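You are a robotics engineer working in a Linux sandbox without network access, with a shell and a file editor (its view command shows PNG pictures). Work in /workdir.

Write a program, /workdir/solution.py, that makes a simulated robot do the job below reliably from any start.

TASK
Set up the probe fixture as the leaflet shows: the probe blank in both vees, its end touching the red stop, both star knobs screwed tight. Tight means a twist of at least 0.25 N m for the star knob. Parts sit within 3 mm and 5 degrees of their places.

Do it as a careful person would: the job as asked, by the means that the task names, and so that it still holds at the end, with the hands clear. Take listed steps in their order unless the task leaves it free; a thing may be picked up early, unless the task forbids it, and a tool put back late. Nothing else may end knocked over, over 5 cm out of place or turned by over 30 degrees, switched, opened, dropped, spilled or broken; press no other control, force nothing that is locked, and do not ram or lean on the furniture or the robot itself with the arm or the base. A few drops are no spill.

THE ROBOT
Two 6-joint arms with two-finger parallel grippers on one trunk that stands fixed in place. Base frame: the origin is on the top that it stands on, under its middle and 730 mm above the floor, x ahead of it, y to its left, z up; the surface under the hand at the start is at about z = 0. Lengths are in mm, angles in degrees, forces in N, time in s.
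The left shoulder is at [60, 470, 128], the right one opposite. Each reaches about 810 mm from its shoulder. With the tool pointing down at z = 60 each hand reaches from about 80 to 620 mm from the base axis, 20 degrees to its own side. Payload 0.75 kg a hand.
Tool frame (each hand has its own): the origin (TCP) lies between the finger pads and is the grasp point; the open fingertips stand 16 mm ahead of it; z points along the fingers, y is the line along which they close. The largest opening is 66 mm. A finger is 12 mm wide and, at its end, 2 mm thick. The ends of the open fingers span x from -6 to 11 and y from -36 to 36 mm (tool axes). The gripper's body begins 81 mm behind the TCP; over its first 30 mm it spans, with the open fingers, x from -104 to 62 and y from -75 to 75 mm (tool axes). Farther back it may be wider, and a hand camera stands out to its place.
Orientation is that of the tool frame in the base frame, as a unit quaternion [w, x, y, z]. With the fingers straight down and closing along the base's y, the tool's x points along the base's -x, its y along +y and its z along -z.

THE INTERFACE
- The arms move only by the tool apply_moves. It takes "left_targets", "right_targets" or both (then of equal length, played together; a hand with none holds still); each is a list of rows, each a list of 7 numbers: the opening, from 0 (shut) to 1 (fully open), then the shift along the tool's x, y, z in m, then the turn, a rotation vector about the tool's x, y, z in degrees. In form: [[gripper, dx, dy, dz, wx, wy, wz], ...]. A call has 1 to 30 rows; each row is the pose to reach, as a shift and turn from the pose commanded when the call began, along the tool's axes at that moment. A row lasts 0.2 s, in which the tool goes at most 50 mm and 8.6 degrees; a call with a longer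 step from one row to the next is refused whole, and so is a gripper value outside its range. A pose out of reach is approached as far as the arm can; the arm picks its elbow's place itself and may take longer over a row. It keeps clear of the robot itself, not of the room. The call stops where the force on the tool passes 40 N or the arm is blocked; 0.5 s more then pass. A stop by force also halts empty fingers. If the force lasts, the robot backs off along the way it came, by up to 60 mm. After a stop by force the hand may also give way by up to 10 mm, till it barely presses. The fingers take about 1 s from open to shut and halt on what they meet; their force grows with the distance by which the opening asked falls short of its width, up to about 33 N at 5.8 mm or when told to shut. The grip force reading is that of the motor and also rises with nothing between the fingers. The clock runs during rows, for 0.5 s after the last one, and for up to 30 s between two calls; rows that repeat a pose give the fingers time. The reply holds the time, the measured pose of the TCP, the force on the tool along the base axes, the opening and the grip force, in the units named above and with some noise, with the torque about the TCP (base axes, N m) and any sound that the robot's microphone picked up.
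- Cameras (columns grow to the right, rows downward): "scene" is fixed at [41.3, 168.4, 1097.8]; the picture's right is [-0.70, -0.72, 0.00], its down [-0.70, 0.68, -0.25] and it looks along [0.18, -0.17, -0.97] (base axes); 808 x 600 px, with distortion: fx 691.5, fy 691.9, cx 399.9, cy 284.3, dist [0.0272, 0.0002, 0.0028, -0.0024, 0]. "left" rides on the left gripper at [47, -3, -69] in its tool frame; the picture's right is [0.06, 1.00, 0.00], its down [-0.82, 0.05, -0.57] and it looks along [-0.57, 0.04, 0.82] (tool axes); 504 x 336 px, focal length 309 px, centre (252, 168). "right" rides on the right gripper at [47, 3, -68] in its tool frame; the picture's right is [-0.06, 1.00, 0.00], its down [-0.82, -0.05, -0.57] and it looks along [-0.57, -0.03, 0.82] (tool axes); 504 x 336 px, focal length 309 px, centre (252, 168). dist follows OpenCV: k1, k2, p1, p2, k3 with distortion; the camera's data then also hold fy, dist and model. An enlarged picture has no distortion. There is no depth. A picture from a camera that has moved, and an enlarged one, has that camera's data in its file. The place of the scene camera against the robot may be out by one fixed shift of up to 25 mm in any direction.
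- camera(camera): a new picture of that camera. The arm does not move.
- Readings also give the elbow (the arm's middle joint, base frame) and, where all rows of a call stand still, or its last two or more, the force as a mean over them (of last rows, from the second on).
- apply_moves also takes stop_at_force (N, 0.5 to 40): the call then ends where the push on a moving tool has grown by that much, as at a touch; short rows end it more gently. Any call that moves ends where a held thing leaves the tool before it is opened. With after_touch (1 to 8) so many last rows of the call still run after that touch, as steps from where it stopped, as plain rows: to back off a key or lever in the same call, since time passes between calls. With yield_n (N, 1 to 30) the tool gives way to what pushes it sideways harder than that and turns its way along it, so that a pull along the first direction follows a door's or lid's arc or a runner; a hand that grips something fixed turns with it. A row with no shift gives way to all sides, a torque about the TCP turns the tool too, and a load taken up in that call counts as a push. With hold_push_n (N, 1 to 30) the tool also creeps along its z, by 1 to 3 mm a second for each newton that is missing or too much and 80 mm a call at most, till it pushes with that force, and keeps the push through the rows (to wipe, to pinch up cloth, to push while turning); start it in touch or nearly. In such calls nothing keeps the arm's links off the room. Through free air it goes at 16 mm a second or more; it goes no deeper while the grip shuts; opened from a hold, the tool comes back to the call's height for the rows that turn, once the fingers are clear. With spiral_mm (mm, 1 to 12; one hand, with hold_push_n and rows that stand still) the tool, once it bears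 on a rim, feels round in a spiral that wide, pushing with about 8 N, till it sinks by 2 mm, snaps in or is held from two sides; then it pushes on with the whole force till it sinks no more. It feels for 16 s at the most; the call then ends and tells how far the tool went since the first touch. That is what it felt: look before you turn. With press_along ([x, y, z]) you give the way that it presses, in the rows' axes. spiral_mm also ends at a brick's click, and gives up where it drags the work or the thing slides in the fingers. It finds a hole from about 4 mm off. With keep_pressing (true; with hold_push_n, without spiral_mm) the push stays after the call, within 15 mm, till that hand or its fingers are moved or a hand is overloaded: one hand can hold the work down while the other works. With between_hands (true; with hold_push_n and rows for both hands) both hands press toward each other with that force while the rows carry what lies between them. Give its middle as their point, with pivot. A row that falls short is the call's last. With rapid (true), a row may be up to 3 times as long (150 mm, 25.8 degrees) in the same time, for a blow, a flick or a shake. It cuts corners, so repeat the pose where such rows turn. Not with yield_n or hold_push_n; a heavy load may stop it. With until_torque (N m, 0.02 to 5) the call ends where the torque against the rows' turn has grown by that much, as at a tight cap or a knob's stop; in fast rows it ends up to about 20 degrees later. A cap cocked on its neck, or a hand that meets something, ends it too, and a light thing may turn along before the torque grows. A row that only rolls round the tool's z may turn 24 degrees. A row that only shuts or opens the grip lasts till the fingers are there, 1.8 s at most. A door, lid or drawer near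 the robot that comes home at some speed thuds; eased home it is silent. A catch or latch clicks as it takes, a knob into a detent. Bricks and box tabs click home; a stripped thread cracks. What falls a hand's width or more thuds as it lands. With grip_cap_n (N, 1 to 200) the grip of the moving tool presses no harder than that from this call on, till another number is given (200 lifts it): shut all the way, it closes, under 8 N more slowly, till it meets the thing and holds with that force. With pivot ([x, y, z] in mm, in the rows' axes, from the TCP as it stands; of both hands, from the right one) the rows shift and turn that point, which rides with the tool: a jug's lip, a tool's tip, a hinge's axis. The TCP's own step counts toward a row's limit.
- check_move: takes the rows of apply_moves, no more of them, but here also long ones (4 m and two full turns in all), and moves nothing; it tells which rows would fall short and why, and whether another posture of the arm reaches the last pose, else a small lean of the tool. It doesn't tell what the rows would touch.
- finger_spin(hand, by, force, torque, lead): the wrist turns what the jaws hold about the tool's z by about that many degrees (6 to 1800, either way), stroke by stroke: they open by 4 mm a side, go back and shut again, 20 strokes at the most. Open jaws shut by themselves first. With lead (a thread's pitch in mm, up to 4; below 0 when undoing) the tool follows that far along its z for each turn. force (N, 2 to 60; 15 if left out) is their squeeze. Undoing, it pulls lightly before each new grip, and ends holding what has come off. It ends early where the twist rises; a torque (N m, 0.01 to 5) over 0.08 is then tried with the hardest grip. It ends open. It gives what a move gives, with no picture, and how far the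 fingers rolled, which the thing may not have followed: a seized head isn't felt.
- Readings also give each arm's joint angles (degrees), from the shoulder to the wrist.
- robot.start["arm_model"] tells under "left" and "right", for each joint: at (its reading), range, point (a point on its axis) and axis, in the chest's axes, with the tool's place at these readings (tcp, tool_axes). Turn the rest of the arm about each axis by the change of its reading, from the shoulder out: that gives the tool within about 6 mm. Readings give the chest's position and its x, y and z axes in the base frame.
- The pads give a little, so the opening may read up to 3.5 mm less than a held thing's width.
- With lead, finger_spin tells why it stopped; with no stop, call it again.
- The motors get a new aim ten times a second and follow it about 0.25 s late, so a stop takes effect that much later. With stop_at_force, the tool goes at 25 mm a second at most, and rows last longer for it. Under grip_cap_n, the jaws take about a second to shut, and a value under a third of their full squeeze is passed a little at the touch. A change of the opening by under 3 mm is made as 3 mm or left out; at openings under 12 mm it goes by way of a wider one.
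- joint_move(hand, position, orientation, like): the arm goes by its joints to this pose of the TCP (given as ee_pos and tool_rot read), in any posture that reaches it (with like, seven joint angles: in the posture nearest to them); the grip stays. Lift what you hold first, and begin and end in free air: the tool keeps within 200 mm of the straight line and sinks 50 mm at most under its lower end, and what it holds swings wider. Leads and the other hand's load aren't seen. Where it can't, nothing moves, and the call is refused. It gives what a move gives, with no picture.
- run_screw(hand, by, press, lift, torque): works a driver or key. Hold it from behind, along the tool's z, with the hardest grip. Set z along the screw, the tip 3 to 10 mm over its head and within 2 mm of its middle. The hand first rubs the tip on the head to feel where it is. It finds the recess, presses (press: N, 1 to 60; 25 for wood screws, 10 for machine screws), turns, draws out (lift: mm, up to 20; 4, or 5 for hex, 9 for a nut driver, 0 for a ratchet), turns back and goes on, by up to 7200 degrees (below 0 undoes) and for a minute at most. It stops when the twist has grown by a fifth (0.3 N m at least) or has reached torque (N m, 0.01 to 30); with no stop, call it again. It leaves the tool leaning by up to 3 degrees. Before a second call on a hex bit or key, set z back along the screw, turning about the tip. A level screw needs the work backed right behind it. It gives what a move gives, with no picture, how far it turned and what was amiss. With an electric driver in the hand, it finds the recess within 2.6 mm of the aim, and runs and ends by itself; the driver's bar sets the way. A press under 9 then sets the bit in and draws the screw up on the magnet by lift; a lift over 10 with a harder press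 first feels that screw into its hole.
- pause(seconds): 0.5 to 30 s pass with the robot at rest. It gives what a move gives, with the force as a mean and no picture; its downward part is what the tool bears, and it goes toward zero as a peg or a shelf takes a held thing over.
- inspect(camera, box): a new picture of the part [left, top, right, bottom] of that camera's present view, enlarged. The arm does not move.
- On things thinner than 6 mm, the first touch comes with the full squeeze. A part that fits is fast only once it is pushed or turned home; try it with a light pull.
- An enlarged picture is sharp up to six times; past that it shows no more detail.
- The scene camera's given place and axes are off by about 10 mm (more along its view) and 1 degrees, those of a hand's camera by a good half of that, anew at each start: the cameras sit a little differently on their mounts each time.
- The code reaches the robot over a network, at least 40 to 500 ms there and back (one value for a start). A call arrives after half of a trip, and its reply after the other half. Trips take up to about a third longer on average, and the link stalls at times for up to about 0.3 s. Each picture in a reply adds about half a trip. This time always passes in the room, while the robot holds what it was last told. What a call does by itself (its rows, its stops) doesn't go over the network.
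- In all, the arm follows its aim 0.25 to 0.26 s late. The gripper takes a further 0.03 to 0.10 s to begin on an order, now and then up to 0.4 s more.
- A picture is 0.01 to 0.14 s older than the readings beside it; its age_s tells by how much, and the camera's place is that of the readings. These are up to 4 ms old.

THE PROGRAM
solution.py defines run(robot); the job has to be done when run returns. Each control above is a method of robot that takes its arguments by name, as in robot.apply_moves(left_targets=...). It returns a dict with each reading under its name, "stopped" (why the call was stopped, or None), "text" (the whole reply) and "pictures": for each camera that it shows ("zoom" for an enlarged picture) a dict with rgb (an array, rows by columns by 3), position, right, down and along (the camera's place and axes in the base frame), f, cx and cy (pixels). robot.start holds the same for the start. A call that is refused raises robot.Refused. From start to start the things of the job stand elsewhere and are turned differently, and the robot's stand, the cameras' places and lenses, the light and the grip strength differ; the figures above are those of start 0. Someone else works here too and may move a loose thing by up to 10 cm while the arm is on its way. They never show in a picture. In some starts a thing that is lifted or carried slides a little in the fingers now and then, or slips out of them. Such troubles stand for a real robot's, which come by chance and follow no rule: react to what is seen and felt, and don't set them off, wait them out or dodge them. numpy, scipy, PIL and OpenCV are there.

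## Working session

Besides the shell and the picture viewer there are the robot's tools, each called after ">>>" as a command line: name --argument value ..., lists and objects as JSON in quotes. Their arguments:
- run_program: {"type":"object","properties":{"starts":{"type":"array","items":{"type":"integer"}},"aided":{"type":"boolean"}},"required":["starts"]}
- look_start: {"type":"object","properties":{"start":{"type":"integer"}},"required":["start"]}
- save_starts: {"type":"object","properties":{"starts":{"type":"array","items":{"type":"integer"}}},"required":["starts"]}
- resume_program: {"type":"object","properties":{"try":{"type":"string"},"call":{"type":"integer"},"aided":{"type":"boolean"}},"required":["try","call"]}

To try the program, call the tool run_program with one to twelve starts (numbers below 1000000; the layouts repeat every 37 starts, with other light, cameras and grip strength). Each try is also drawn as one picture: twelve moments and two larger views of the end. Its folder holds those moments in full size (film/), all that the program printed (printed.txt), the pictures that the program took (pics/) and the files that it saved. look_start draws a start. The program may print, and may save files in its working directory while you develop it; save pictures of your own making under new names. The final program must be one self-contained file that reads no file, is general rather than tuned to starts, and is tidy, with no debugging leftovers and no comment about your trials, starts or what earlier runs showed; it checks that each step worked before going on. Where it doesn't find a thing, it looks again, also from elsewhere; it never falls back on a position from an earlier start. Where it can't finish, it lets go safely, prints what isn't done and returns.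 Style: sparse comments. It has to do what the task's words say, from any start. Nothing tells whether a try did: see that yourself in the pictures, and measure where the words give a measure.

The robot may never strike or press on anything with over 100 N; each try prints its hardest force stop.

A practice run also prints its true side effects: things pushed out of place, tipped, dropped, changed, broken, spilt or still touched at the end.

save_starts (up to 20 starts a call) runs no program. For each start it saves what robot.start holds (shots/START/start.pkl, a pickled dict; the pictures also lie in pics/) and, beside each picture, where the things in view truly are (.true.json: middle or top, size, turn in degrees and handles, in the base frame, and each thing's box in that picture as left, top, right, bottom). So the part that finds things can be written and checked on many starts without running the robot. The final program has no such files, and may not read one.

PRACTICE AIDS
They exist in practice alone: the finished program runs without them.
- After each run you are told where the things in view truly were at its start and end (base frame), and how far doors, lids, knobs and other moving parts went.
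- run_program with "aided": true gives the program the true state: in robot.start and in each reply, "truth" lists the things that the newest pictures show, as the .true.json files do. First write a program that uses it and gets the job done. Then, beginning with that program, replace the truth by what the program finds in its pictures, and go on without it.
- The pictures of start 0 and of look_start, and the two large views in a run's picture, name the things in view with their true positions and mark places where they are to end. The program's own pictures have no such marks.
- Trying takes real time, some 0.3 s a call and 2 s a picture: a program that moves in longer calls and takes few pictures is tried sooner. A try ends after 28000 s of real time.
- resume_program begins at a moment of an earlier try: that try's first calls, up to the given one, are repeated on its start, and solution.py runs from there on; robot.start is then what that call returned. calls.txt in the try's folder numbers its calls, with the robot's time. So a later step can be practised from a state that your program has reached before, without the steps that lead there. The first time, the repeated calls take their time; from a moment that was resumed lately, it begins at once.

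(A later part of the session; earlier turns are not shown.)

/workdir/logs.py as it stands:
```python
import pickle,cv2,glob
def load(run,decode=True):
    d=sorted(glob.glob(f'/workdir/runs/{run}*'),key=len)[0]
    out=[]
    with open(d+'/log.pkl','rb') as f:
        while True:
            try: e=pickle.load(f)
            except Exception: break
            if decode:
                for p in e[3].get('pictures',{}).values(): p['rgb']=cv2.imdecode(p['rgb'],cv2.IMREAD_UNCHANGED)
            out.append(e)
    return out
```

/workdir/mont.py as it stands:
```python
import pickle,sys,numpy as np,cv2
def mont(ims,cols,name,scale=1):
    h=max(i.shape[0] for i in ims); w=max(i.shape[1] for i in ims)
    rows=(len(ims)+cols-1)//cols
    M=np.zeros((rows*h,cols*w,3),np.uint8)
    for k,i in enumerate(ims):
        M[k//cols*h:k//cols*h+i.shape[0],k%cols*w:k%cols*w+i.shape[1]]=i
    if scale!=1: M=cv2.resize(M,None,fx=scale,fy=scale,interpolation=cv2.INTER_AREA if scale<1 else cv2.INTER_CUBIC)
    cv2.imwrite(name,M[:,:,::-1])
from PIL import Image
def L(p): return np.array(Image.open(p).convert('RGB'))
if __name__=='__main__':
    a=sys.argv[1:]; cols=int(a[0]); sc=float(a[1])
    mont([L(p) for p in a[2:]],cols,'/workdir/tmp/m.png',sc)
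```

>>> run_program --starts '[32,22,30,16,31,2,3,5,6,7,8,11]' --aided true

```text
start 32: the program ran to its end; ended at 1347 s after 570 calls; force stops 0; side effects: none; picture: runs/018_start32/film.png
truly, at the start (base frame, mm): tooling plate middle [249.0, -27.0, 37.0], turned 124.0 degrees; dowel pin middle [246.0, 370.0, 24.0], turned -10.0 degrees; dowel pin middle [84.0, 364.0, 15.0], turned -94.0 degrees; dowel pin middle [245.0, 240.0, 24.0], turned -90.0 degrees; dowel pin middle [287.0, 198.0, 24.0], turned -132.0 degrees; dowelled vee block middle [443.0, 344.0, 20.0], turned 59.0 degrees; heel post middle [321.0, -227.0, 22.0], turned 166.0 degrees; strap clamp middle [287.0, -273.0, 15.0], turned -89.0 degrees; thick washer middle [240.0, -423.0, 19.0], turned -89.0 degrees; dowelled vee block middle [304.0, 379.0, 20.0], turned -118.0 degrees; heel post middle [373.0, -442.0, 31.0], turned -73.0 degrees; strap clamp middle [212.0, -334.0, 15.0], turned 125.0 degrees; thick washer middle [241.0, -463.0, 19.0], turned -89.0 degrees; end stop middle [425.0, -460.0, 31.0], turned 107.0 degrees; height setter middle [496.0, -248.0, 17.0], turned 112.0 degrees; probe blank middle [395.0, 265.0, 31.0], turned -90.0 degrees
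truly, at the end (base frame, mm): tooling plate middle [249.0, -27.0, 37.0], turned 124.0 degrees; dowel pin middle [256.0, 38.0, 23.0], turned -43.0 degrees; dowel pin middle [84.0, 364.0, 15.0], turned -94.0 degrees; dowel pin middle [284.0, -64.0, 23.0], turned -164.0 degrees; dowel pin middle [312.0, -45.0, 23.0], turned -141.0 degrees; dowelled vee block middle [443.0, 344.0, 20.0], turned 59.0 degrees; heel post middle [321.0, -227.0, 22.0], turned 166.0 degrees; strap clamp middle [287.0, -273.0, 15.0], turned -89.0 degrees; thick washer middle [240.0, -423.0, 19.0], turned -89.0 degrees; dowelled vee block middle [304.0, 379.0, 20.0], turned -118.0 degrees; heel post middle [373.0, -442.0, 31.0], turned -73.0 degrees; strap clamp middle [212.0, -334.0, 15.0], turned 125.0 degrees; thick washer middle [241.0, -463.0, 19.0], turned -89.0 degrees; end stop middle [425.0, -460.0, 31.0], turned 107.0 degrees; height setter middle [496.0, -248.0, 17.0], turned 112.0 degrees; probe blank middle [395.0, 265.0, 31.0], turned -90.0 degrees
Stopped: the left arm fell short. Not done: dowel pin 4 of 4, vee block 1 of 2, vee block 2 of 2, height setter 1 of 1, end stop 1 of 1, heel post 1 of 2, heel post 2 of 2, probe blank 1 of 1, strap clamp 1 of 2, strap clamp 2 of 2, washer 1 of 2, washer 2 of 2, star knob 1 of 2, star knob 2 of 2.
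t 1347 cpu 456 MB 342 ['211 the left arm fell short', '221 the left arm fell short', '244 the left arm fell short', '289 the left arm fell short', '308 the left arm fell short', '315 the left arm fell short']

start 22: the program ran to its end; ended at 1589 s after 943 calls; force stops 0; side effects: none; picture: runs/018_start22/film.png
truly, at the start (base frame, mm): tooling plate middle [415.0, -22.0, 37.0], turned 109.0 degrees; dowel pin middle [168.0, 402.0, 4.0], turned 70.0 degrees; dowel pin middle [317.0, 368.0, 24.0], turned 46.0 degrees; dowel pin middle [295.0, 290.0, 24.0], turned -90.0 degrees; dowel pin middle [291.0, 195.0, 24.0], turned -17.0 degrees; dowelled vee block middle [492.0, 255.0, 20.0], turned -123.0 degrees; heel post middle [506.0, -254.0, 11.0], turned -42.0 degrees; strap clamp middle [255.0, -231.0, 15.0], turned -13.0 degrees; thick washer middle [287.0, -365.0, 19.0], turned -90.0 degrees; dowelled vee block middle [396.0, 238.0, 20.0], turned 179.0 degrees; heel post middle [320.0, -352.0, 31.0], turned -105.0 degrees; strap clamp middle [336.0, -270.0, 15.0], turned -90.0 degrees; thick washer middle [287.0, -405.0, 19.0], turned -90.0 degrees; end stop middle [506.0, -317.0, 12.0], turned -94.0 degrees; height setter middle [355.0, -226.0, 26.0], turned -84.0 degrees; probe blank middle [445.0, 315.0, 31.0], turned -90.0 degrees
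truly, at the end (base frame, mm): tooling plate middle [415.0, -22.0, 37.0], turned 109.0 degrees; dowel pin middle [439.0, 39.0, 23.0], turned -128.0 degrees; dowelled vee block middle [423.0, 33.0, 33.0], turned -71.0 degrees; heel post middle [353.0, 10.0, 32.0], turned 101.0 degrees; strap clamp middle [386.0, 22.0, 51.0], turned 108.0 degrees; thick washer middle [383.0, 21.0, 58.0], turned -151.0 degrees; dowelled vee block middle [455.0, -62.0, 33.0], turned -71.0 degrees; heel post middle [385.0, -84.0, 32.0], turned -108.0 degrees; strap clamp middle [419.0, -73.0, 51.0], turned 108.0 degrees; thick washer middle [415.0, -75.0, 58.0], turned -85.0 degrees; end stop middle [404.0, 91.0, 32.0], turned -61.0 degrees; height setter middle [420.0, -131.0, 27.0], turned -74.0 degrees; probe blank middle [438.0, -13.0, 43.0], turned -71.0 degrees; star knob middle [383.0, 20.0, 73.0], turned -114.0 degrees; star knob middle [415.0, -75.0, 73.0], turned -101.0 degrees; black plug middle [256.0, 479.0, 7.0], turned 90.0 degrees
The probe fixture is set up.
t 1589 cpu 256 MB 283 ['534 the heel post is no longer where it was']

start 30: the program ran to its end; ended at 1556 s after 880 calls; force stops 0; side effects: none; picture: runs/018_start30/film.png
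truly, at the start (base frame, mm): tooling plate middle [279.0, 157.0, 37.0], turned 1.0 degrees; dowel pin middle [241.0, 466.0, 24.0], turned 13.0 degrees; dowel pin middle [279.0, 412.0, 24.0], turned -27.0 degrees; dowel pin middle [245.0, 340.0, 24.0], turned -90.0 degrees; dowel pin middle [283.0, 307.0, 24.0], turned -19.0 degrees; dowelled vee block middle [501.0, 312.0, 11.0], turned 5.0 degrees; heel post middle [456.0, -242.0, 11.0], turned -109.0 degrees; strap clamp middle [235.0, -140.0, 15.0], turned -134.0 degrees; thick washer middle [237.0, -315.0, 19.0], turned -90.0 degrees; dowelled vee block middle [300.0, 262.0, 20.0], turned 92.0 degrees; heel post middle [304.0, -151.0, 31.0], turned -36.0 degrees; strap clamp middle [286.0, -220.0, 15.0], turned -90.0 degrees; thick washer middle [237.0, -355.0, 19.0], turned -90.0 degrees; end stop middle [397.0, -141.0, 31.0], turned -19.0 degrees; height setter middle [399.0, -363.0, 26.0], turned 20.0 degrees; probe blank middle [395.0, 365.0, 31.0], turned -90.0 degrees
truly, at the end (base frame, mm): tooling plate middle [279.0, 157.0, 37.0], turned 1.0 degrees; dowel pin middle [330.0, 115.0, 23.0], turned -53.0 degrees; dowelled vee block middle [230.0, 131.0, 33.0], turned -179.0 degrees; heel post middle [329.0, 205.0, 32.0], turned 56.0 degrees; strap clamp middle [329.0, 170.0, 51.0], turned 0.0 degrees; thick washer middle [329.0, 174.0, 58.0], turned 105.0 degrees; dowelled vee block middle [329.0, 132.0, 33.0], turned 1.0 degrees; strap clamp middle [229.0, 170.0, 51.0], turned 0.0 degrees; thick washer middle [229.0, 173.0, 58.0], turned 75.0 degrees; end stop middle [390.0, 133.0, 32.0], turned -32.0 degrees; height setter middle [174.0, 186.0, 27.0], turned 51.0 degrees; probe blank middle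 [280.0, 132.0, 43.0], turned 1.0 degrees; star knob middle [329.0, 174.0, 73.0], turned -76.0 degrees; star knob middle [229.0, 173.0, 73.0], turned -55.0 degrees; vee block board middle [315.0, 365.0, 17.0], turned -90.0 degrees; black hose middle [311.0, 547.0, 4.0]
The probe fixture is set up.
t 1556 cpu 220 MB 285 []

start 16: the program ran to its end; ended at 1660 s after 1010 calls; force stops 0; side effects: none; picture: runs/018_start16/film.png
truly, at the start (base frame, mm): tooling plate middle [400.0, -22.0, 37.0], turned 96.0 degrees; dowel pin middle [148.0, 358.0, 15.0], turned -77.0 degrees; dowel pin middle [289.0, 309.0, 24.0], turned 113.0 degrees; dowel pin middle [312.0, 249.0, 24.0], turned -94.0 degrees; dowel pin middle [320.0, 176.0, 24.0], turned 40.0 degrees; dowelled vee block middle [387.0, 314.0, 20.0], turned -94.0 degrees; heel post middle [413.0, -410.0, 17.0], turned 91.0 degrees; strap clamp middle [264.0, -237.0, 15.0], turned 147.0 degrees; thick washer middle [287.0, -415.0, 19.0], turned -90.0 degrees; dowelled vee block middle [421.0, 250.0, 20.0], turned -37.0 degrees; heel post middle [412.0, -319.0, 17.0], turned -89.0 degrees; strap clamp middle [345.0, -222.0, 13.0], turned 162.0 degrees; thick washer middle [287.0, -455.0, 19.0], turned -90.0 degrees; end stop middle [501.0, -392.0, 22.0], turned 20.0 degrees; height setter middle [420.0, -179.0, 17.0], turned -175.0 degrees; probe blank middle [463.0, 263.0, 31.0], turned -94.0 degrees
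truly, at the end (base frame, mm): tooling plate middle [400.0, -22.0, 37.0], turned 96.0 degrees; dowel pin middle [437.0, 32.0, 23.0], turned 39.0 degrees; dowelled vee block middle [420.0, 30.0, 33.0], turned 96.0 degrees; heel post middle [347.0, 23.0, 32.0], turned 24.0 degrees; strap clamp middle [392.0, -72.0, 51.0], turned 96.0 degrees; thick washer middle [378.0, 26.0, 58.0], turned -169.0 degrees; dowelled vee block middle [430.0, -70.0, 33.0], turned -84.0 degrees; heel post middle [357.0, -76.0, 32.0], turned 132.0 degrees; strap clamp middle [382.0, 27.0, 51.0], turned 95.0 degrees; thick washer middle [388.0, -73.0, 58.0], turned -87.0 degrees; end stop middle [414.0, 90.0, 32.0], turned 66.0 degrees; height setter middle [380.0, -129.0, 27.0], turned -179.0 degrees; probe blank middle [425.0, -19.0, 43.0], turned 96.0 degrees; star knob middle [378.0, 26.0, 73.0], turned -95.0 degrees; star knob middle [388.0, -73.0, 73.0], turned 60.0 degrees; black hose middle [361.0, 447.0, 4.0]
The probe fixture is set up.
t 1660 cpu 252 MB 283 ['410 the height setter cannot be put down as it is held']

start 31: the program ran to its end; ended at 1730 s after 896 calls; force stops 0; side effects: none; picture: runs/018_start31/film.png
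truly, at the start (base frame, mm): tooling plate middle [277.0, -38.0, 37.0], turned 148.0 degrees; dowel pin middle [314.0, 416.0, 24.0], turned 139.0 degrees; dowel pin middle [237.0, 429.0, 24.0], turned 113.0 degrees; dowel pin middle [295.0, 290.0, 24.0], turned -90.0 degrees; dowel pin middle [336.0, 240.0, 24.0], turned -12.0 degrees; dowelled vee block middle [379.0, 184.0, 19.0], turned 20.0 degrees; heel post middle [432.0, -201.0, 31.0], turned 60.0 degrees; thick washer middle [287.0, -365.0, 19.0], turned -90.0 degrees; dowelled vee block middle [487.0, 271.0, 20.0], turned 81.0 degrees; heel post middle [406.0, -257.0, 31.0], turned -177.0 degrees; strap clamp middle [325.0, -211.0, 15.0], turned -68.0 degrees; thick washer middle [287.0, -405.0, 19.0], turned -90.0 degrees; end stop middle [506.0, -303.0, 12.0], turned -97.0 degrees; height setter middle [497.0, -436.0, 17.0], turned 166.0 degrees; probe blank middle [445.0, 315.0, 31.0], turned -90.0 degrees; star knob middle [380.0, -335.0, 22.0], turned -90.0 degrees
truly, at the end (base frame, mm): tooling plate middle [277.0, -38.0, 37.0], turned 148.0 degrees; dowel pin middle [257.0, 24.0, 23.0], turned 74.0 degrees; dowelled vee block middle [248.0, 10.0, 33.0], turned -32.0 degrees; heel post middle [294.0, -105.0, 32.0], turned 85.0 degrees; strap clamp middle [312.0, -75.0, 51.0], turned 148.0 degrees; thick washer middle [226.0, -26.0, 58.0], turned -55.0 degrees; dowelled vee block middle [333.0, -43.0, 33.0], turned -32.0 degrees; heel post middle [209.0, -52.0, 32.0], turned -136.0 degrees; strap clamp middle [228.0, -22.0, 51.0], turned 148.0 degrees; thick washer middle [311.0, -79.0, 58.0], turned -43.0 degrees; end stop middle [197.0, 42.0, 32.0], turned -66.0 degrees; height setter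 middle [350.0, -119.0, 27.0], turned -151.0 degrees; probe blank middle [290.0, -17.0, 43.0], turned -32.0 degrees; star knob middle [226.0, -26.0, 73.0], turned -93.0 degrees; star knob middle [310.0, -79.0, 73.0], turned -24.0 degrees; black plug middle [255.0, 479.0, 7.0], turned 90.0 degrees
The probe fixture is set up.
t 1730 cpu 219 MB 282 ['433 the end stop cannot be put down as it is held']

start 2: the program ran to its end; ended at 1522 s after 876 calls; force stops 0; side effects: none; picture: runs/018_start2/film.png
truly, at the start (base frame, mm): tooling plate middle [331.0, 75.0, 37.0], turned -115.0 degrees; dowel pin middle [247.0, 481.0, 24.0], turned -86.0 degrees; dowel pin middle [272.0, 421.0, 24.0], turned -101.0 degrees; dowel pin middle [267.0, 293.0, 24.0], turned -128.0 degrees; dowel pin middle [248.0, 262.0, 24.0], turned -55.0 degrees; dowelled vee block middle [359.0, 279.0, 20.0], turned -170.0 degrees; heel post middle [366.0, -196.0, 31.0], turned -180.0 degrees; strap clamp middle [203.0, -171.0, 15.0], turned -86.0 degrees; thick washer middle [215.0, -327.0, 19.0], turned -93.0 degrees; dowelled vee block middle [451.0, 386.0, 19.0], turned 130.0 degrees; heel post middle [317.0, -273.0, 31.0], turned 80.0 degrees; strap clamp middle [269.0, -235.0, 15.0], turned -93.0 degrees; thick washer middle [213.0, -367.0, 19.0], turned -93.0 degrees; end stop middle [436.0, -300.0, 12.0], turned 104.0 degrees; height setter middle [435.0, -206.0, 17.0], turned -86.0 degrees; probe blank middle [395.0, 365.0, 31.0], turned -90.0 degrees
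truly, at the end (base frame, mm): tooling plate middle [331.0, 75.0, 37.0], turned -115.0 degrees; dowel pin middle [314.0, 138.0, 23.0], turned -146.0 degrees; dowel pin middle [272.0, 48.0, 23.0], turned -67.0 degrees; dowelled vee block middle [330.0, 131.0, 33.0], turned -115.0 degrees; heel post middle [353.0, 9.0, 32.0], turned 140.0 degrees; strap clamp middle [321.0, 24.0, 51.0], turned -114.0 degrees; thick washer middle [325.0, 23.0, 58.0], turned -158.0 degrees; dowelled vee block middle [287.0, 40.0, 33.0], turned -115.0 degrees; heel post middle [396.0, 100.0, 32.0], turned 162.0 degrees; strap clamp middle [364.0, 114.0, 51.0], turned -115.0 degrees; thick washer middle [367.0, 113.0, 58.0], turned 11.0 degrees; end stop middle [261.0, -14.0, 32.0], turned 8.0 degrees; height setter middle [403.0, 157.0, 27.0], turned -106.0 degrees; probe blank middle [308.0, 85.0, 43.0], turned -115.0 degrees; star knob middle [368.0, 113.0, 73.0], turned -112.0 degrees; star knob middle [325.0, 23.0, 73.0], turned 93.0 degrees
The probe fixture is set up.
t 1522 cpu 236 MB 360 []

start 3: the program ran to its end; ended at 1434 s after 855 calls; force stops 0; side effects: none; picture: runs/018_start3/film.png
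truly, at the start (base frame, mm): tooling plate middle [277.0, -2.0, 37.0], turned -21.0 degrees; dowel pin middle [340.0, 399.0, 24.0], turned -128.0 degrees; dowel pin middle [183.0, 438.0, 4.0], turned 88.0 degrees; dowel pin middle [320.0, 223.0, 24.0], turned -87.0 degrees; dowel pin middle [337.0, 273.0, 24.0], turned 122.0 degrees; dowelled vee block middle [426.0, 398.0, 20.0], turned 166.0 degrees; heel post middle [413.0, -186.0, 31.0], turned -71.0 degrees; strap clamp middle [333.0, -174.0, 15.0], turned -112.0 degrees; thick washer middle [294.0, -361.0, 19.0], turned -89.0 degrees; dowelled vee block middle [418.0, 189.0, 18.0], turned -171.0 degrees; heel post middle [402.0, -244.0, 31.0], turned -37.0 degrees; strap clamp middle [254.0, -277.0, 15.0], turned -79.0 degrees; thick washer middle [295.0, -401.0, 19.0], turned -89.0 degrees; end stop middle [484.0, -119.0, 10.0], turned 178.0 degrees; height setter middle [476.0, -406.0, 26.0], turned 32.0 degrees; probe blank middle [460.0, 320.0, 31.0], turned -92.0 degrees
truly, at the end (base frame, mm): tooling plate middle [277.0, -2.0, 37.0], turned -21.0 degrees; dowel pin middle [309.0, -59.0, 23.0], turned 173.0 degrees; dowel pin middle [215.0, -24.0, 23.0], turned -122.0 degrees; dowelled vee block middle [222.0, -8.0, 33.0], turned -21.0 degrees; strap clamp middle [235.0, 28.0, 51.0], turned -21.0 degrees; dowelled vee block middle [315.0, -43.0, 33.0], turned 159.0 degrees; heel post middle [341.0, 25.0, 32.0], turned -23.0 degrees; strap clamp middle [329.0, -7.0, 51.0], turned -21.0 degrees; thick washer middle [237.0, 31.0, 58.0], turned -34.0 degrees; end stop middle [371.0, -64.0, 32.0], turned 88.0 degrees; height setter middle [190.0, 63.0, 27.0], turned 104.0 degrees; probe blank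 middle [269.0, -25.0, 43.0], turned -21.0 degrees; star knob middle [330.0, -4.0, 73.0], turned -117.0 degrees; star knob middle [236.0, 32.0, 73.0], turned -8.0 degrees; black plug middle [255.0, 479.0, 7.0], turned 90.0 degrees; black hose middle [361.0, 497.0, 4.0]
The probe fixture is set up.
t 1434 cpu 247 MB 326 []

start 5: the program ran to its end; ended at 1416 s after 815 calls; force stops 0; side effects: none; picture: runs/018_start5/film.png
truly, at the start (base frame, mm): tooling plate middle [319.0, 127.0, 37.0], turned -3.0 degrees; dowel pin middle [292.0, 366.0, 24.0], turned 2.0 degrees; dowel pin middle [247.0, 470.0, 24.0], turned -123.0 degrees; dowel pin middle [291.0, 261.0, 24.0], turned -121.0 degrees; dowel pin middle [245.0, 290.0, 24.0], turned -90.0 degrees; dowelled vee block middle [433.0, 297.0, 20.0], turned 163.0 degrees; heel post middle [453.0, -337.0, 22.0], turned -47.0 degrees; strap clamp middle [287.0, -135.0, 15.0], turned 25.0 degrees; thick washer middle [237.0, -315.0, 19.0], turned -90.0 degrees; dowelled vee block middle [350.0, 308.0, 20.0], turned 100.0 degrees; heel post middle [362.0, -234.0, 17.0], turned 92.0 degrees; strap clamp middle [286.0, -220.0, 15.0], turned -90.0 degrees; thick washer middle [237.0, -355.0, 19.0], turned -90.0 degrees; end stop middle [330.0, -389.0, 22.0], turned 9.0 degrees; probe blank middle [395.0, 365.0, 31.0], turned -90.0 degrees; star knob middle [287.0, -270.0, 22.0], turned -99.0 degrees
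truly, at the end (base frame, mm): tooling plate middle [319.0, 127.0, 37.0], turned -3.0 degrees; dowel pin middle [267.0, 87.0, 23.0], turned 157.0 degrees; dowel pin middle [367.0, 83.0, 23.0], turned -126.0 degrees; dowelled vee block middle [368.0, 99.0, 33.0], turned 177.0 degrees; heel post middle [371.0, 173.0, 32.0], turned -103.0 degrees; strap clamp middle [370.0, 137.0, 51.0], turned -3.0 degrees; dowelled vee block middle [268.0, 104.0, 33.0], turned -3.0 degrees; strap clamp middle [270.0, 143.0, 51.0], turned -3.0 degrees; thick washer middle [270.0, 146.0, 58.0], turned 75.0 degrees; end stop middle [428.0, 97.0, 32.0], turned 9.0 degrees; height setter middle [216.0, 162.0, 27.0], turned -122.0 degrees; probe blank middle [318.0, 102.0, 43.0], turned -3.0 degrees; star knob middle [370.0, 142.0, 73.0], turned -167.0 degrees; star knob middle [270.0, 146.0, 73.0], turned -143.0 degrees; vee block board middle [315.0, 365.0, 17.0], turned -90.0 degrees; black hose middle [311.0, 547.0, 4.0]
The probe fixture is set up.
t 1416 cpu 209 MB 287 []

start 6: the program ran to its end; ended at 1450 s after 783 calls; force stops 0; side effects: none; picture: runs/018_start6/film.png
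truly, at the start (base frame, mm): tooling plate middle [285.0, 55.0, 37.0], turned -90.0 degrees; dowel pin middle [294.0, 433.0, 24.0], turned -20.0 degrees; dowel pin middle [192.0, 477.0, 24.0], turned -145.0 degrees; dowel pin middle [254.0, 235.0, 15.0], turned 114.0 degrees; dowel pin middle [271.0, 297.0, 24.0], turned 60.0 degrees; dowelled vee block middle [431.0, 394.0, 20.0], turned 168.0 degrees; heel post middle [364.0, -139.0, 31.0], turned -137.0 degrees; strap clamp middle [257.0, -146.0, 15.0], turned -134.0 degrees; thick washer middle [237.0, -315.0, 19.0], turned -90.0 degrees; dowelled vee block middle [344.0, 228.0, 17.0], turned -98.0 degrees; heel post middle [303.0, -339.0, 31.0], turned -177.0 degrees; strap clamp middle [286.0, -220.0, 15.0], turned -90.0 degrees; thick washer middle [237.0, -355.0, 19.0], turned -90.0 degrees; end stop middle [438.0, -389.0, 22.0], turned 5.0 degrees; height setter middle [434.0, -347.0, 26.0], turned 14.0 degrees; probe blank middle [395.0, 365.0, 31.0], turned -90.0 degrees
truly, at the end (base frame, mm): tooling plate middle [285.0, 55.0, 37.0], turned -90.0 degrees; dowel pin middle [243.0, 5.0, 23.0], turned -81.0 degrees; dowel pin middle [243.0, 105.0, 23.0], turned 118.0 degrees; dowelled vee block middle [260.0, 105.0, 33.0], turned -90.0 degrees; heel post middle [333.0, 5.0, 32.0], turned -150.0 degrees; strap clamp middle [298.0, 105.0, 51.0], turned -90.0 degrees; thick washer middle [302.0, 105.0, 58.0], turned -165.0 degrees; dowelled vee block middle [260.0, 5.0, 33.0], turned -90.0 degrees; heel post middle [333.0, 105.0, 32.0], turned 79.0 degrees; strap clamp middle [298.0, 5.0, 51.0], turned -90.0 degrees; thick washer middle [302.0, 4.0, 58.0], turned -117.0 degrees; end stop middle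 [260.0, -55.0, 32.0], turned 56.0 degrees; height setter middle [315.0, 160.0, 27.0], turned 79.0 degrees; probe blank middle [260.0, 54.0, 43.0], turned -90.0 degrees; star knob middle [302.0, 105.0, 73.0], turned 169.0 degrees; star knob middle [302.0, 5.0, 73.0], turned -160.0 degrees
The probe fixture is set up.
t 1450 cpu 207 MB 285 []

start 7: the program ran to its end; ended at 1372 s after 813 calls; force stops 0; side effects: none; picture: runs/018_start7/film.png
truly, at the start (base frame, mm): tooling plate middle [277.0, 80.0, 37.0], turned 12.0 degrees; dowel pin middle [276.0, 393.0, 24.0], turned -7.0 degrees; dowel pin middle [267.0, 441.0, 24.0], turned 171.0 degrees; dowel pin middle [284.0, 306.0, 24.0], turned 45.0 degrees; dowel pin middle [249.0, 233.0, 24.0], turned 119.0 degrees; dowelled vee block middle [308.0, 466.0, 20.0], turned 18.0 degrees; heel post middle [387.0, -150.0, 31.0], turned -58.0 degrees; strap clamp middle [271.0, -141.0, 15.0], turned -127.0 degrees; thick washer middle [237.0, -315.0, 19.0], turned -90.0 degrees; dowelled vee block middle [336.0, 381.0, 20.0], turned 34.0 degrees; heel post middle [444.0, -293.0, 31.0], turned 159.0 degrees; strap clamp middle [286.0, -220.0, 15.0], turned -90.0 degrees; thick washer middle [237.0, -355.0, 19.0], turned -90.0 degrees; end stop middle [452.0, -135.0, 22.0], turned -26.0 degrees; height setter middle [452.0, -253.0, 17.0], turned 45.0 degrees; probe blank middle [389.0, 352.0, 31.0], turned -90.0 degrees
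truly, at the end (base frame, mm): tooling plate middle [277.0, 80.0, 37.0], turned 12.0 degrees; dowel pin middle [335.0, 50.0, 23.0], turned -48.0 degrees; dowelled vee block middle [233.0, 45.0, 33.0], turned 12.0 degrees; heel post middle [218.0, 116.0, 32.0], turned 157.0 degrees; strap clamp middle [226.0, 82.0, 51.0], turned 12.0 degrees; dowelled vee block middle [331.0, 67.0, 33.0], turned 12.0 degrees; heel post middle [316.0, 138.0, 32.0], turned 81.0 degrees; strap clamp middle [323.0, 103.0, 51.0], turned 12.0 degrees; thick washer middle [225.0, 86.0, 58.0], turned -162.0 degrees; end stop middle [390.0, 79.0, 32.0], turned 28.0 degrees; height setter middle [168.0, 87.0, 27.0], turned 49.0 degrees; probe blank middle [283.0, 56.0, 43.0], turned 12.0 degrees; star knob middle [322.0, 107.0, 73.0], turned -70.0 degrees; star knob middle [225.0, 86.0, 73.0], turned -180.0 degrees; vee block board middle [309.0, 353.0, 17.0], turned -90.0 degrees; black hose middle [311.0, 547.0, 4.0]
The probe fixture is set up.
t 1372 cpu 211 MB 286 []

start 8: the program ran to its end; ended at 1397 s after 597 calls; force stops 0; side effects: none; picture: runs/018_start8/film.png
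truly, at the start (base frame, mm): tooling plate middle [309.0, 124.0, 37.0], turned -14.0 degrees; dowel pin middle [206.0, 408.0, 24.0], turned 35.0 degrees; dowel pin middle [245.0, 340.0, 24.0], turned -90.0 degrees; dowel pin middle [276.0, 285.0, 24.0], turned -36.0 degrees; dowelled vee block middle [454.0, 299.0, 18.0], turned -110.0 degrees; heel post middle [441.0, -134.0, 31.0], turned -120.0 degrees; strap clamp middle [223.0, -147.0, 15.0], turned -30.0 degrees; thick washer middle [237.0, -315.0, 19.0], turned -90.0 degrees; dowelled vee block middle [330.0, 261.0, 20.0], turned 19.0 degrees; heel post middle [346.0, -190.0, 31.0], turned -25.0 degrees; strap clamp middle [226.0, -231.0, 15.0], turned 69.0 degrees; thick washer middle [237.0, -355.0, 19.0], turned -90.0 degrees; end stop middle [443.0, -225.0, 31.0], turned -69.0 degrees; height setter middle [337.0, -148.0, 26.0], turned -108.0 degrees; probe blank middle [395.0, 365.0, 31.0], turned -90.0 degrees; star knob middle [434.0, -371.0, 22.0], turned -73.0 degrees
truly, at the end (base frame, mm): tooling plate middle [309.0, 124.0, 37.0], turned -14.0 degrees; dowel pin middle [347.0, 71.0, 23.0], turned 104.0 degrees; dowel pin middle [356.0, 104.0, 23.0], turned -8.0 degrees; dowel pin middle [259.0, 128.0, 23.0], turned -141.0 degrees; dowel pin middle [251.0, 95.0, 23.0], turned -52.0 degrees; dowelled vee block middle [450.0, 285.0, 22.0], turned -180.0 degrees; heel post middle [441.0, -134.0, 31.0], turned -120.0 degrees; strap clamp middle [223.0, -147.0, 15.0], turned -30.0 degrees; thick washer middle [237.0, -315.0, 19.0], turned -90.0 degrees; dowelled vee block middle [255.0, 112.0, 33.0], turned -14.0 degrees; heel post middle [346.0, -190.0, 31.0], turned -25.0 degrees; strap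 clamp middle [226.0, -231.0, 15.0], turned 69.0 degrees; thick washer middle [237.0, -355.0, 19.0], turned -90.0 degrees; end stop middle [443.0, -225.0, 31.0], turned -69.0 degrees; height setter middle [337.0, -148.0, 26.0], turned -108.0 degrees; probe blank middle [395.0, 365.0, 31.0], turned -90.0 degrees
Stopped: no way was found to bring the vee block to its place. Not done: vee block 2 of 2, height setter 1 of 1, end stop 1 of 1, heel post 1 of 2, heel post 2 of 2, probe blank 1 of 1, strap clamp 1 of 2, strap clamp 2 of 2, washer 1 of 2, washer 2 of 2, star knob 1 of 2, star knob 2 of 2.
t 1397 cpu 507 MB 313 ['299 the left arm was stopped: stopped in row 7 (left hand): the ', '306 no way was found to bring the vee block to its place', '313 no way was found to bring the vee block to its place', '320 no way was found to bring the vee block to its place', '327 no way was found to bring the vee block to its place', '334 no way was found to bring the vee block to its place']

start 11: the program ran to its end; ended at 1619 s after 848 calls; force stops 0; side effects: none; picture: runs/018_start11/film.png
truly, at the start (base frame, mm): tooling plate middle [284.0, -26.0, 37.0], turned -45.0 degrees; dowel pin middle [219.0, 332.0, 24.0], turned 58.0 degrees; dowel pin middle [177.0, 387.0, 15.0], turned -166.0 degrees; dowel pin middle [281.0, 143.0, 24.0], turned -10.0 degrees; dowel pin middle [266.0, 166.0, 24.0], turned -87.0 degrees; dowelled vee block middle [441.0, 198.0, 20.0], turned 28.0 degrees; heel post middle [264.0, -408.0, 31.0], turned -125.0 degrees; strap clamp middle [246.0, -237.0, 13.0], turned -54.0 degrees; thick washer middle [223.0, -428.0, 19.0], turned -94.0 degrees; dowelled vee block middle [351.0, 383.0, 20.0], turned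 174.0 degrees; heel post middle [356.0, -316.0, 17.0], turned 87.0 degrees; strap clamp middle [279.0, -336.0, 15.0], turned -94.0 degrees; thick washer middle [220.0, -468.0, 19.0], turned -94.0 degrees; end stop middle [403.0, -201.0, 10.0], turned -14.0 degrees; height setter middle [444.0, -364.0, 17.0], turned 109.0 degrees; probe blank middle [395.0, 265.0, 31.0], turned -90.0 degrees
truly, at the end (base frame, mm): tooling plate middle [284.0, -26.0, 37.0], turned -45.0 degrees; dowelled vee block middle [302.0, -79.0, 33.0], turned -45.0 degrees; heel post middle [282.0, 43.0, 32.0], turned -71.0 degrees; strap clamp middle [329.0, -52.0, 51.0], turned -45.0 degrees; thick washer middle [260.0, 21.0, 58.0], turned 108.0 degrees; dowelled vee block middle [231.0, -9.0, 33.0], turned 135.0 degrees; heel post middle [354.0, -27.0, 32.0], turned 101.0 degrees; strap clamp middle [258.0, 18.0, 51.0], turned -45.0 degrees; thick washer middle [332.0, -50.0, 58.0], turned -60.0 degrees; end stop middle [345.0, -121.0, 32.0], turned -6.0 degrees; height setter middle [230.0, 69.0, 27.0], turned -165.0 degrees; probe blank middle [266.0, -44.0, 43.0], turned -45.0 degrees; star knob middle [332.0, -49.0, 73.0], turned -43.0 degrees; star knob middle [260.0, 21.0, 73.0], turned -71.0 degrees; black hose middle [311.0, 447.0, 4.0]; clamp board middle [305.0, -373.0, 12.0], turned -94.0 degrees
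The probe fixture is set up.
t 1619 cpu 233 MB 286 ['429 the heel post is no longer where it was', '447 the heel post cannot be put down as it is held']
```

```bash
cd /workdir; awk -F'|' '$1>=275 && $1<=316' runs/018_start8/log.txt | cut -c1-260; echo; awk -F'|' '$1>=196 && $1<=320' runs/018_start32/log.txt | grep -v "  over\|  down\|  in \|gauge" | cut -c1-260 | head -60
```

```text
275|485   gauge 0 [0.77 0.77 0.77] [-0.03  0.01 -0.  ] [-0.05 -0.21 -0.01] w 28.0
280|494   seated vee block [ 0.48 -0.16  1.25] tilt 0.3 [0.66 0.66 0.66 0.56 0.12 0.66]
284|503 examine first vee block [461.91 292.9   17.79] tilt 14 score 0.61
286|508 examine vee block [461.69 292.9   18.13] moved [-0.46 -0.05  0.48] tilt 14 score 0.54 T0
286|508 plan vee block left cost 1.4 tilts 17 30  [355.23  84.    22.  ]
289|522   near 40 [ 0.04  0.06 -0.01] share 0.62
292|526   near 14 [0.01 0.1  0.18] share 0.67
294|529   at grasp [-0.79 -0.37 -0.02] opening 42
295|530   shut w 28.0 off 0.5 [ 0.11 -0.    0.07]
297|533   gauge 0 [0.88 0.88 0.88] [-0.1   0.08  0.07] [ 0.1   0.01 -0.48] w 28.0
298|536 SHORT [] [-23.58   6.43  98.72 -10.68  60.87  17.03] [2.5, -0.1, 0.9]
299|537 MISHAP the left arm was stopped: stopped in row 7 (left hand): the held thing left the tool; the commanded pose is now the measured one
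304|544 examine first vee block [456.63 279.57  22.35] tilt 85 score 0.65
306|552 examine vee block [456.79 279.62  22.19] moved [ 8.94 22.27 -4.16] tilt 85 score 0.67 T1
306|552 MISHAP no way was found to bring the vee block to its place
311|570 examine first vee block [457.02 279.73  22.57] tilt 85 score 0.68
313|575 examine vee block [456.58 279.64  22.18] moved [-0.21  0.02 -0.01] tilt 85 score 0.62 T1
313|575 MISHAP no way was found to bring the vee block to its place

205|347   seated dowel pin [-0.03 -0.02 -0.  ] tilt 0.4 [0.78 0.77 0.5  0.36 0.34 0.78]
209|355 examine dowel pin [ 88.71 364.5   14.47] moved [ 0.21 -0.41 -0.35] tilt 0 score 0.73 T1
209|355 plan dowel pin left cost 9.4 tilts 40 40  [230.14  18.58   8.  ]
210|368 SHORT ["left hand out of reach, approached as far as the arm can: row 19 (row 19: the arm would meet the robot's body; short by 22.0 mm and 0.0 degrees)"] [-75.44  -9.79 137.03  -3.23  93.63   3.95] [0.1, -0.4, 1.3]
211|369 MISHAP the left arm fell short
216|380 examine first dowel pin [ 88.91 364.56  14.69] tilt 180 score 0.79
219|389 examine dowel pin [ 89.1  364.5   14.87] moved [ 0.4  -0.01  0.4 ] tilt 0 score 0.63 T0
219|389 plan dowel pin left cost 15.6 tilts 40 40  [230.14  18.58   8.  ]
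220|401 SHORT ["left hand out of reach, approached as far as the arm can: row 16 (row 16: the arm would meet the robot's body; short by 2.0 mm and 3.0 degrees)"] [-79.27  -7.62 136.67  -3.58  89.27 -20.95] [-0.2, -0.2, 2.8]
221|402 MISHAP the left arm fell short
226|411 examine first dowel pin [198.46 263.71  13.07] tilt 90 score 0.16
229|421 examine dowel pin [198.53 275.85  12.99] moved [-0.02  0.34  0.02] tilt 90 score 0.14 T63
233|436 examine first dowel pin [298.87 384.65  38.55] tilt 125 score 0.30
235|441 examine dowel pin [293.76 397.45  16.12] moved [ 0.65 -1.14  1.01] tilt 5 score 0.26 T52
239|456 examine first dowel pin [ 88.76 364.56  14.59] tilt 180 score 0.77
242|465 examine dowel pin [ 88.97 364.52  14.73] moved [-0.14  0.02 -0.14] tilt 0 score 0.57 T0
242|465 plan dowel pin left cost 15.4 tilts 30 30 relay [131. 171.   0.]
243|480 SHORT ["left hand out of reach, approached as far as the arm can: row 13 (row 13: the arm would meet the robot's body; short by 9.0 mm and 9.0 degrees)"] [-87.34 -13.23 137.6   -1.79  84.55 -48.72] [-1.1, -0.2, 1.2]
244|481 MISHAP the left arm fell short
279|530 spot dowel pin 14000 [292. 398.  16.] t6 s0.34 T50;
279|530 spot dowel pin 14000 [451. 335.  39.] t42 s0.32 T203;
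279|530 spot dowel pin 14000 [438. 348.  39.] t34 s0.31 T189;
279|530 spot dowel pin 14000 [293. 375.  30.] t90 s0.27 T43;
279|530 spot dowel pin 14000 [441. 347.  30.] t90 s0.26 T191;
279|530 spot dowel pin 14000 [315. 376.  33.] t107 s0.24 T64;
279|530 spot dowel pin 14000 [289. 389.  30.] t90 s0.20 T43;
279|530 spot dowel pin 14000 [453. 338.  28.] t106 s0.17 T204;
279|530 spot dowel pin 50000 [461. 322.  15.] t0 s0.35 T211;
279|530 spot dowel pin 50000 [292. 394.  16.] t8 s0.33 T49;
279|530 spot dowel pin 50000 [438. 348.  40.] t33 s0.32 T189;
279|530 spot dowel pin 50000 [288. 379.  33.] t67 s0.30 T40;
279|530 spot dowel pin 50000 [199. 271.  13.] t90 s0.29 T61;
279|530 spot dowel pin 50000 [198. 251.  13.] t90 s0.28 T53;
279|530 spot dowel pin 50000 [299. 382.  38.] t130 s0.27 T52;
279|530 spot dowel pin 50000 [314. 365.  30.] t90 s0.25 T63;
279|530 spot dowel pin 50000 [432. 340.  30.] t90 s0.23 T183;
279|530 spot dowel pin 50000 [297. 396.  31.] t80 s0.21 T53;
284|561 examine first dowel pin [ 89.08 364.49  14.62] tilt 180 score 0.77
287|570 examine dowel pin [ 89.25 364.44  14.78] moved [ 0.28 -0.08  0.05] tilt 180 score 0.59 T0
287|570 plan dowel pin left cost 21.3 tilts 40 40  [230.14  18.58   8.  ]
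288|586 SHORT ["left hand out of reach, approached as far as the arm can: row 16 (row 16: the arm would meet the robot's body; short by 2.0 mm and 3.0 degrees)"] [-79.5   -7.51 136.5   -3.28  89.44 -20.58] [-0.5, -0.9, 1.5]
289|587 MISHAP the left arm fell short
294|597 examine first dowel pin [455.51 328.75  39.84] tilt 143 score 0.22
296|601 examine dowel pin [461.56 339.12  41.13] moved [ 0.54 17.42 25.95] tilt 152 score 0.30 T213
300|614 examine first dowel pin [298.65 384.14  37.91] tilt 126 score 0.29
302|619 examine dowel pin [292.16 397.99  16.12] moved [ 0.35 -0.19  0.12] tilt 174 score 0.27 T51
306|633 examine dowel pin [ 88.71 364.77  14.5 ] moved [-0.54  0.33 -0.28] tilt 0 score 0.74 T1
306|633 plan dowel pin left cost 22.9 tilts 30 30 relay [131. 171.   0.]
307|645 SHORT ["left hand out of reach, approached as far as the arm can: row 11 (row 11: the arm would meet the robot's body; short by 5.0 mm and 3.0 degrees)"] [-52.94 -16.02 141.24  -8.29  83.58  40.36] [0.6, -0.6, 1.4]
308|646 MISHAP the left arm fell short
313|656 examine dowel pin [ 88.95 364.5   14.53] moved [ 0.24 -0.27  0.03] tilt 0 score 0.78 T1
313|656 plan dowel pin left cost 28.1 tilts 40 40  [230.14  18.58   8.  ]
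314|669 SHORT ["left hand out of reach, approached as far as the arm can: row 18 (row 18: the arm would meet the robot's body; short by 23.0 mm and 0.0 degrees)"] [-77.67  -9.94 137.28  -3.18  93.59   3.7 ] [0.8, 0.0, 1.0]
315|670 MISHAP the left arm fell short
```

```bash
cd /workdir && export OMP_NUM_THREADS=1 && python fits.py --s=.8 --c=3 018_start8 306; cp tmp/m.png tmp/m1.png; ls tmp/*.py tmp/*.pkl | tr '\n' ' '; ls *.py
```

```text
tmp/by.pkl tmp/cal0.pkl tmp/cal1.pkl tmp/cal11.pkl tmp/cal14.pkl tmp/cal16.pkl tmp/cal20.pkl tmp/cal28.pkl tmp/cal32.pkl tmp/cal34.pkl tmp/cal36.pkl tmp/cal4.pkl tmp/cal9.pkl tmp/col.pkl tmp/e1.py tmp/e2.py tmp/e3.py tmp/e4.py tmp/ex.pkl tmp/ex0.py tmp/ex1.py tmp/ex2.py tmp/gauge_out.pkl tmp/gauges.pkl tmp/inst.pkl tmp/mk_sv.py tmp/p1.py tmp/q1.py tmp/q10.py tmp/q2.py tmp/q3.py tmp/q4.py tmp/q5.py tmp/q6.py tmp/q7.py tmp/q8.py tmp/q9.py tmp/rows0.pkl tmp/rows16.pkl tmp/sc.pkl tmp/sc.py tmp/sc2.pkl tmp/sc2.py tmp/sc3.py tmp/sc4.py tmp/sc5.py tmp/selfcol.pkl tmp/sv.py tmp/sv_015_start0.pkl tmp/sv_015_start1.pkl tmp/sv_015_start10.pkl tmp/sv_015_start14.pkl tmp/sv_015_start16.pkl tmp/sv_015_start22.pkl tmp/sv_015_start28.pkl tmp/sv_015_start32.pkl tmp/sv_015_start34.pkl tmp/sv_015_start36.pkl tmp/sv_015_start4.pkl tmp/sv_015_start9.pkl tmp/sv_017_start0.pkl tmp/sv_017_start1.pkl tmp/sv_017_start10.pkl tmp/sv_017_start14.pkl tmp/sv_017_start22.pkl tmp/sv_017_start28.pkl tmp/sv_017_start30.pkl tmp/sv_017_start32.pkl tmp/sv_017_start34.pkl tmp/sv_017_start36.pkl tmp/sv_017_start4.pkl tmp/sv_017_start9.pkl tmp/truth37.pkl tmp/w2.py tmp/w3.py tmp/w4.py tmp/w5.py tmp/ws.py an_kf.py
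an_move.py
an_move2.py
an_move3.py
build.py
cal1.py
common.py
det0.py
det1.py
det2.py
dims.py
dims2.py
ed.py
ev_cal.py
ev_gauge.py
ev_gauge0.py
fits.py
lint.py
logs.py
mk_gauge.py
mont.py
plot.py
replay.py
replay_old.py
shots.py
show.py
solution.py
st_in.py
t1.py
t_all.py
t_gap.py
t_knob.py
t_knob2.py
t_plan.py
tr.py
tr2.py
```

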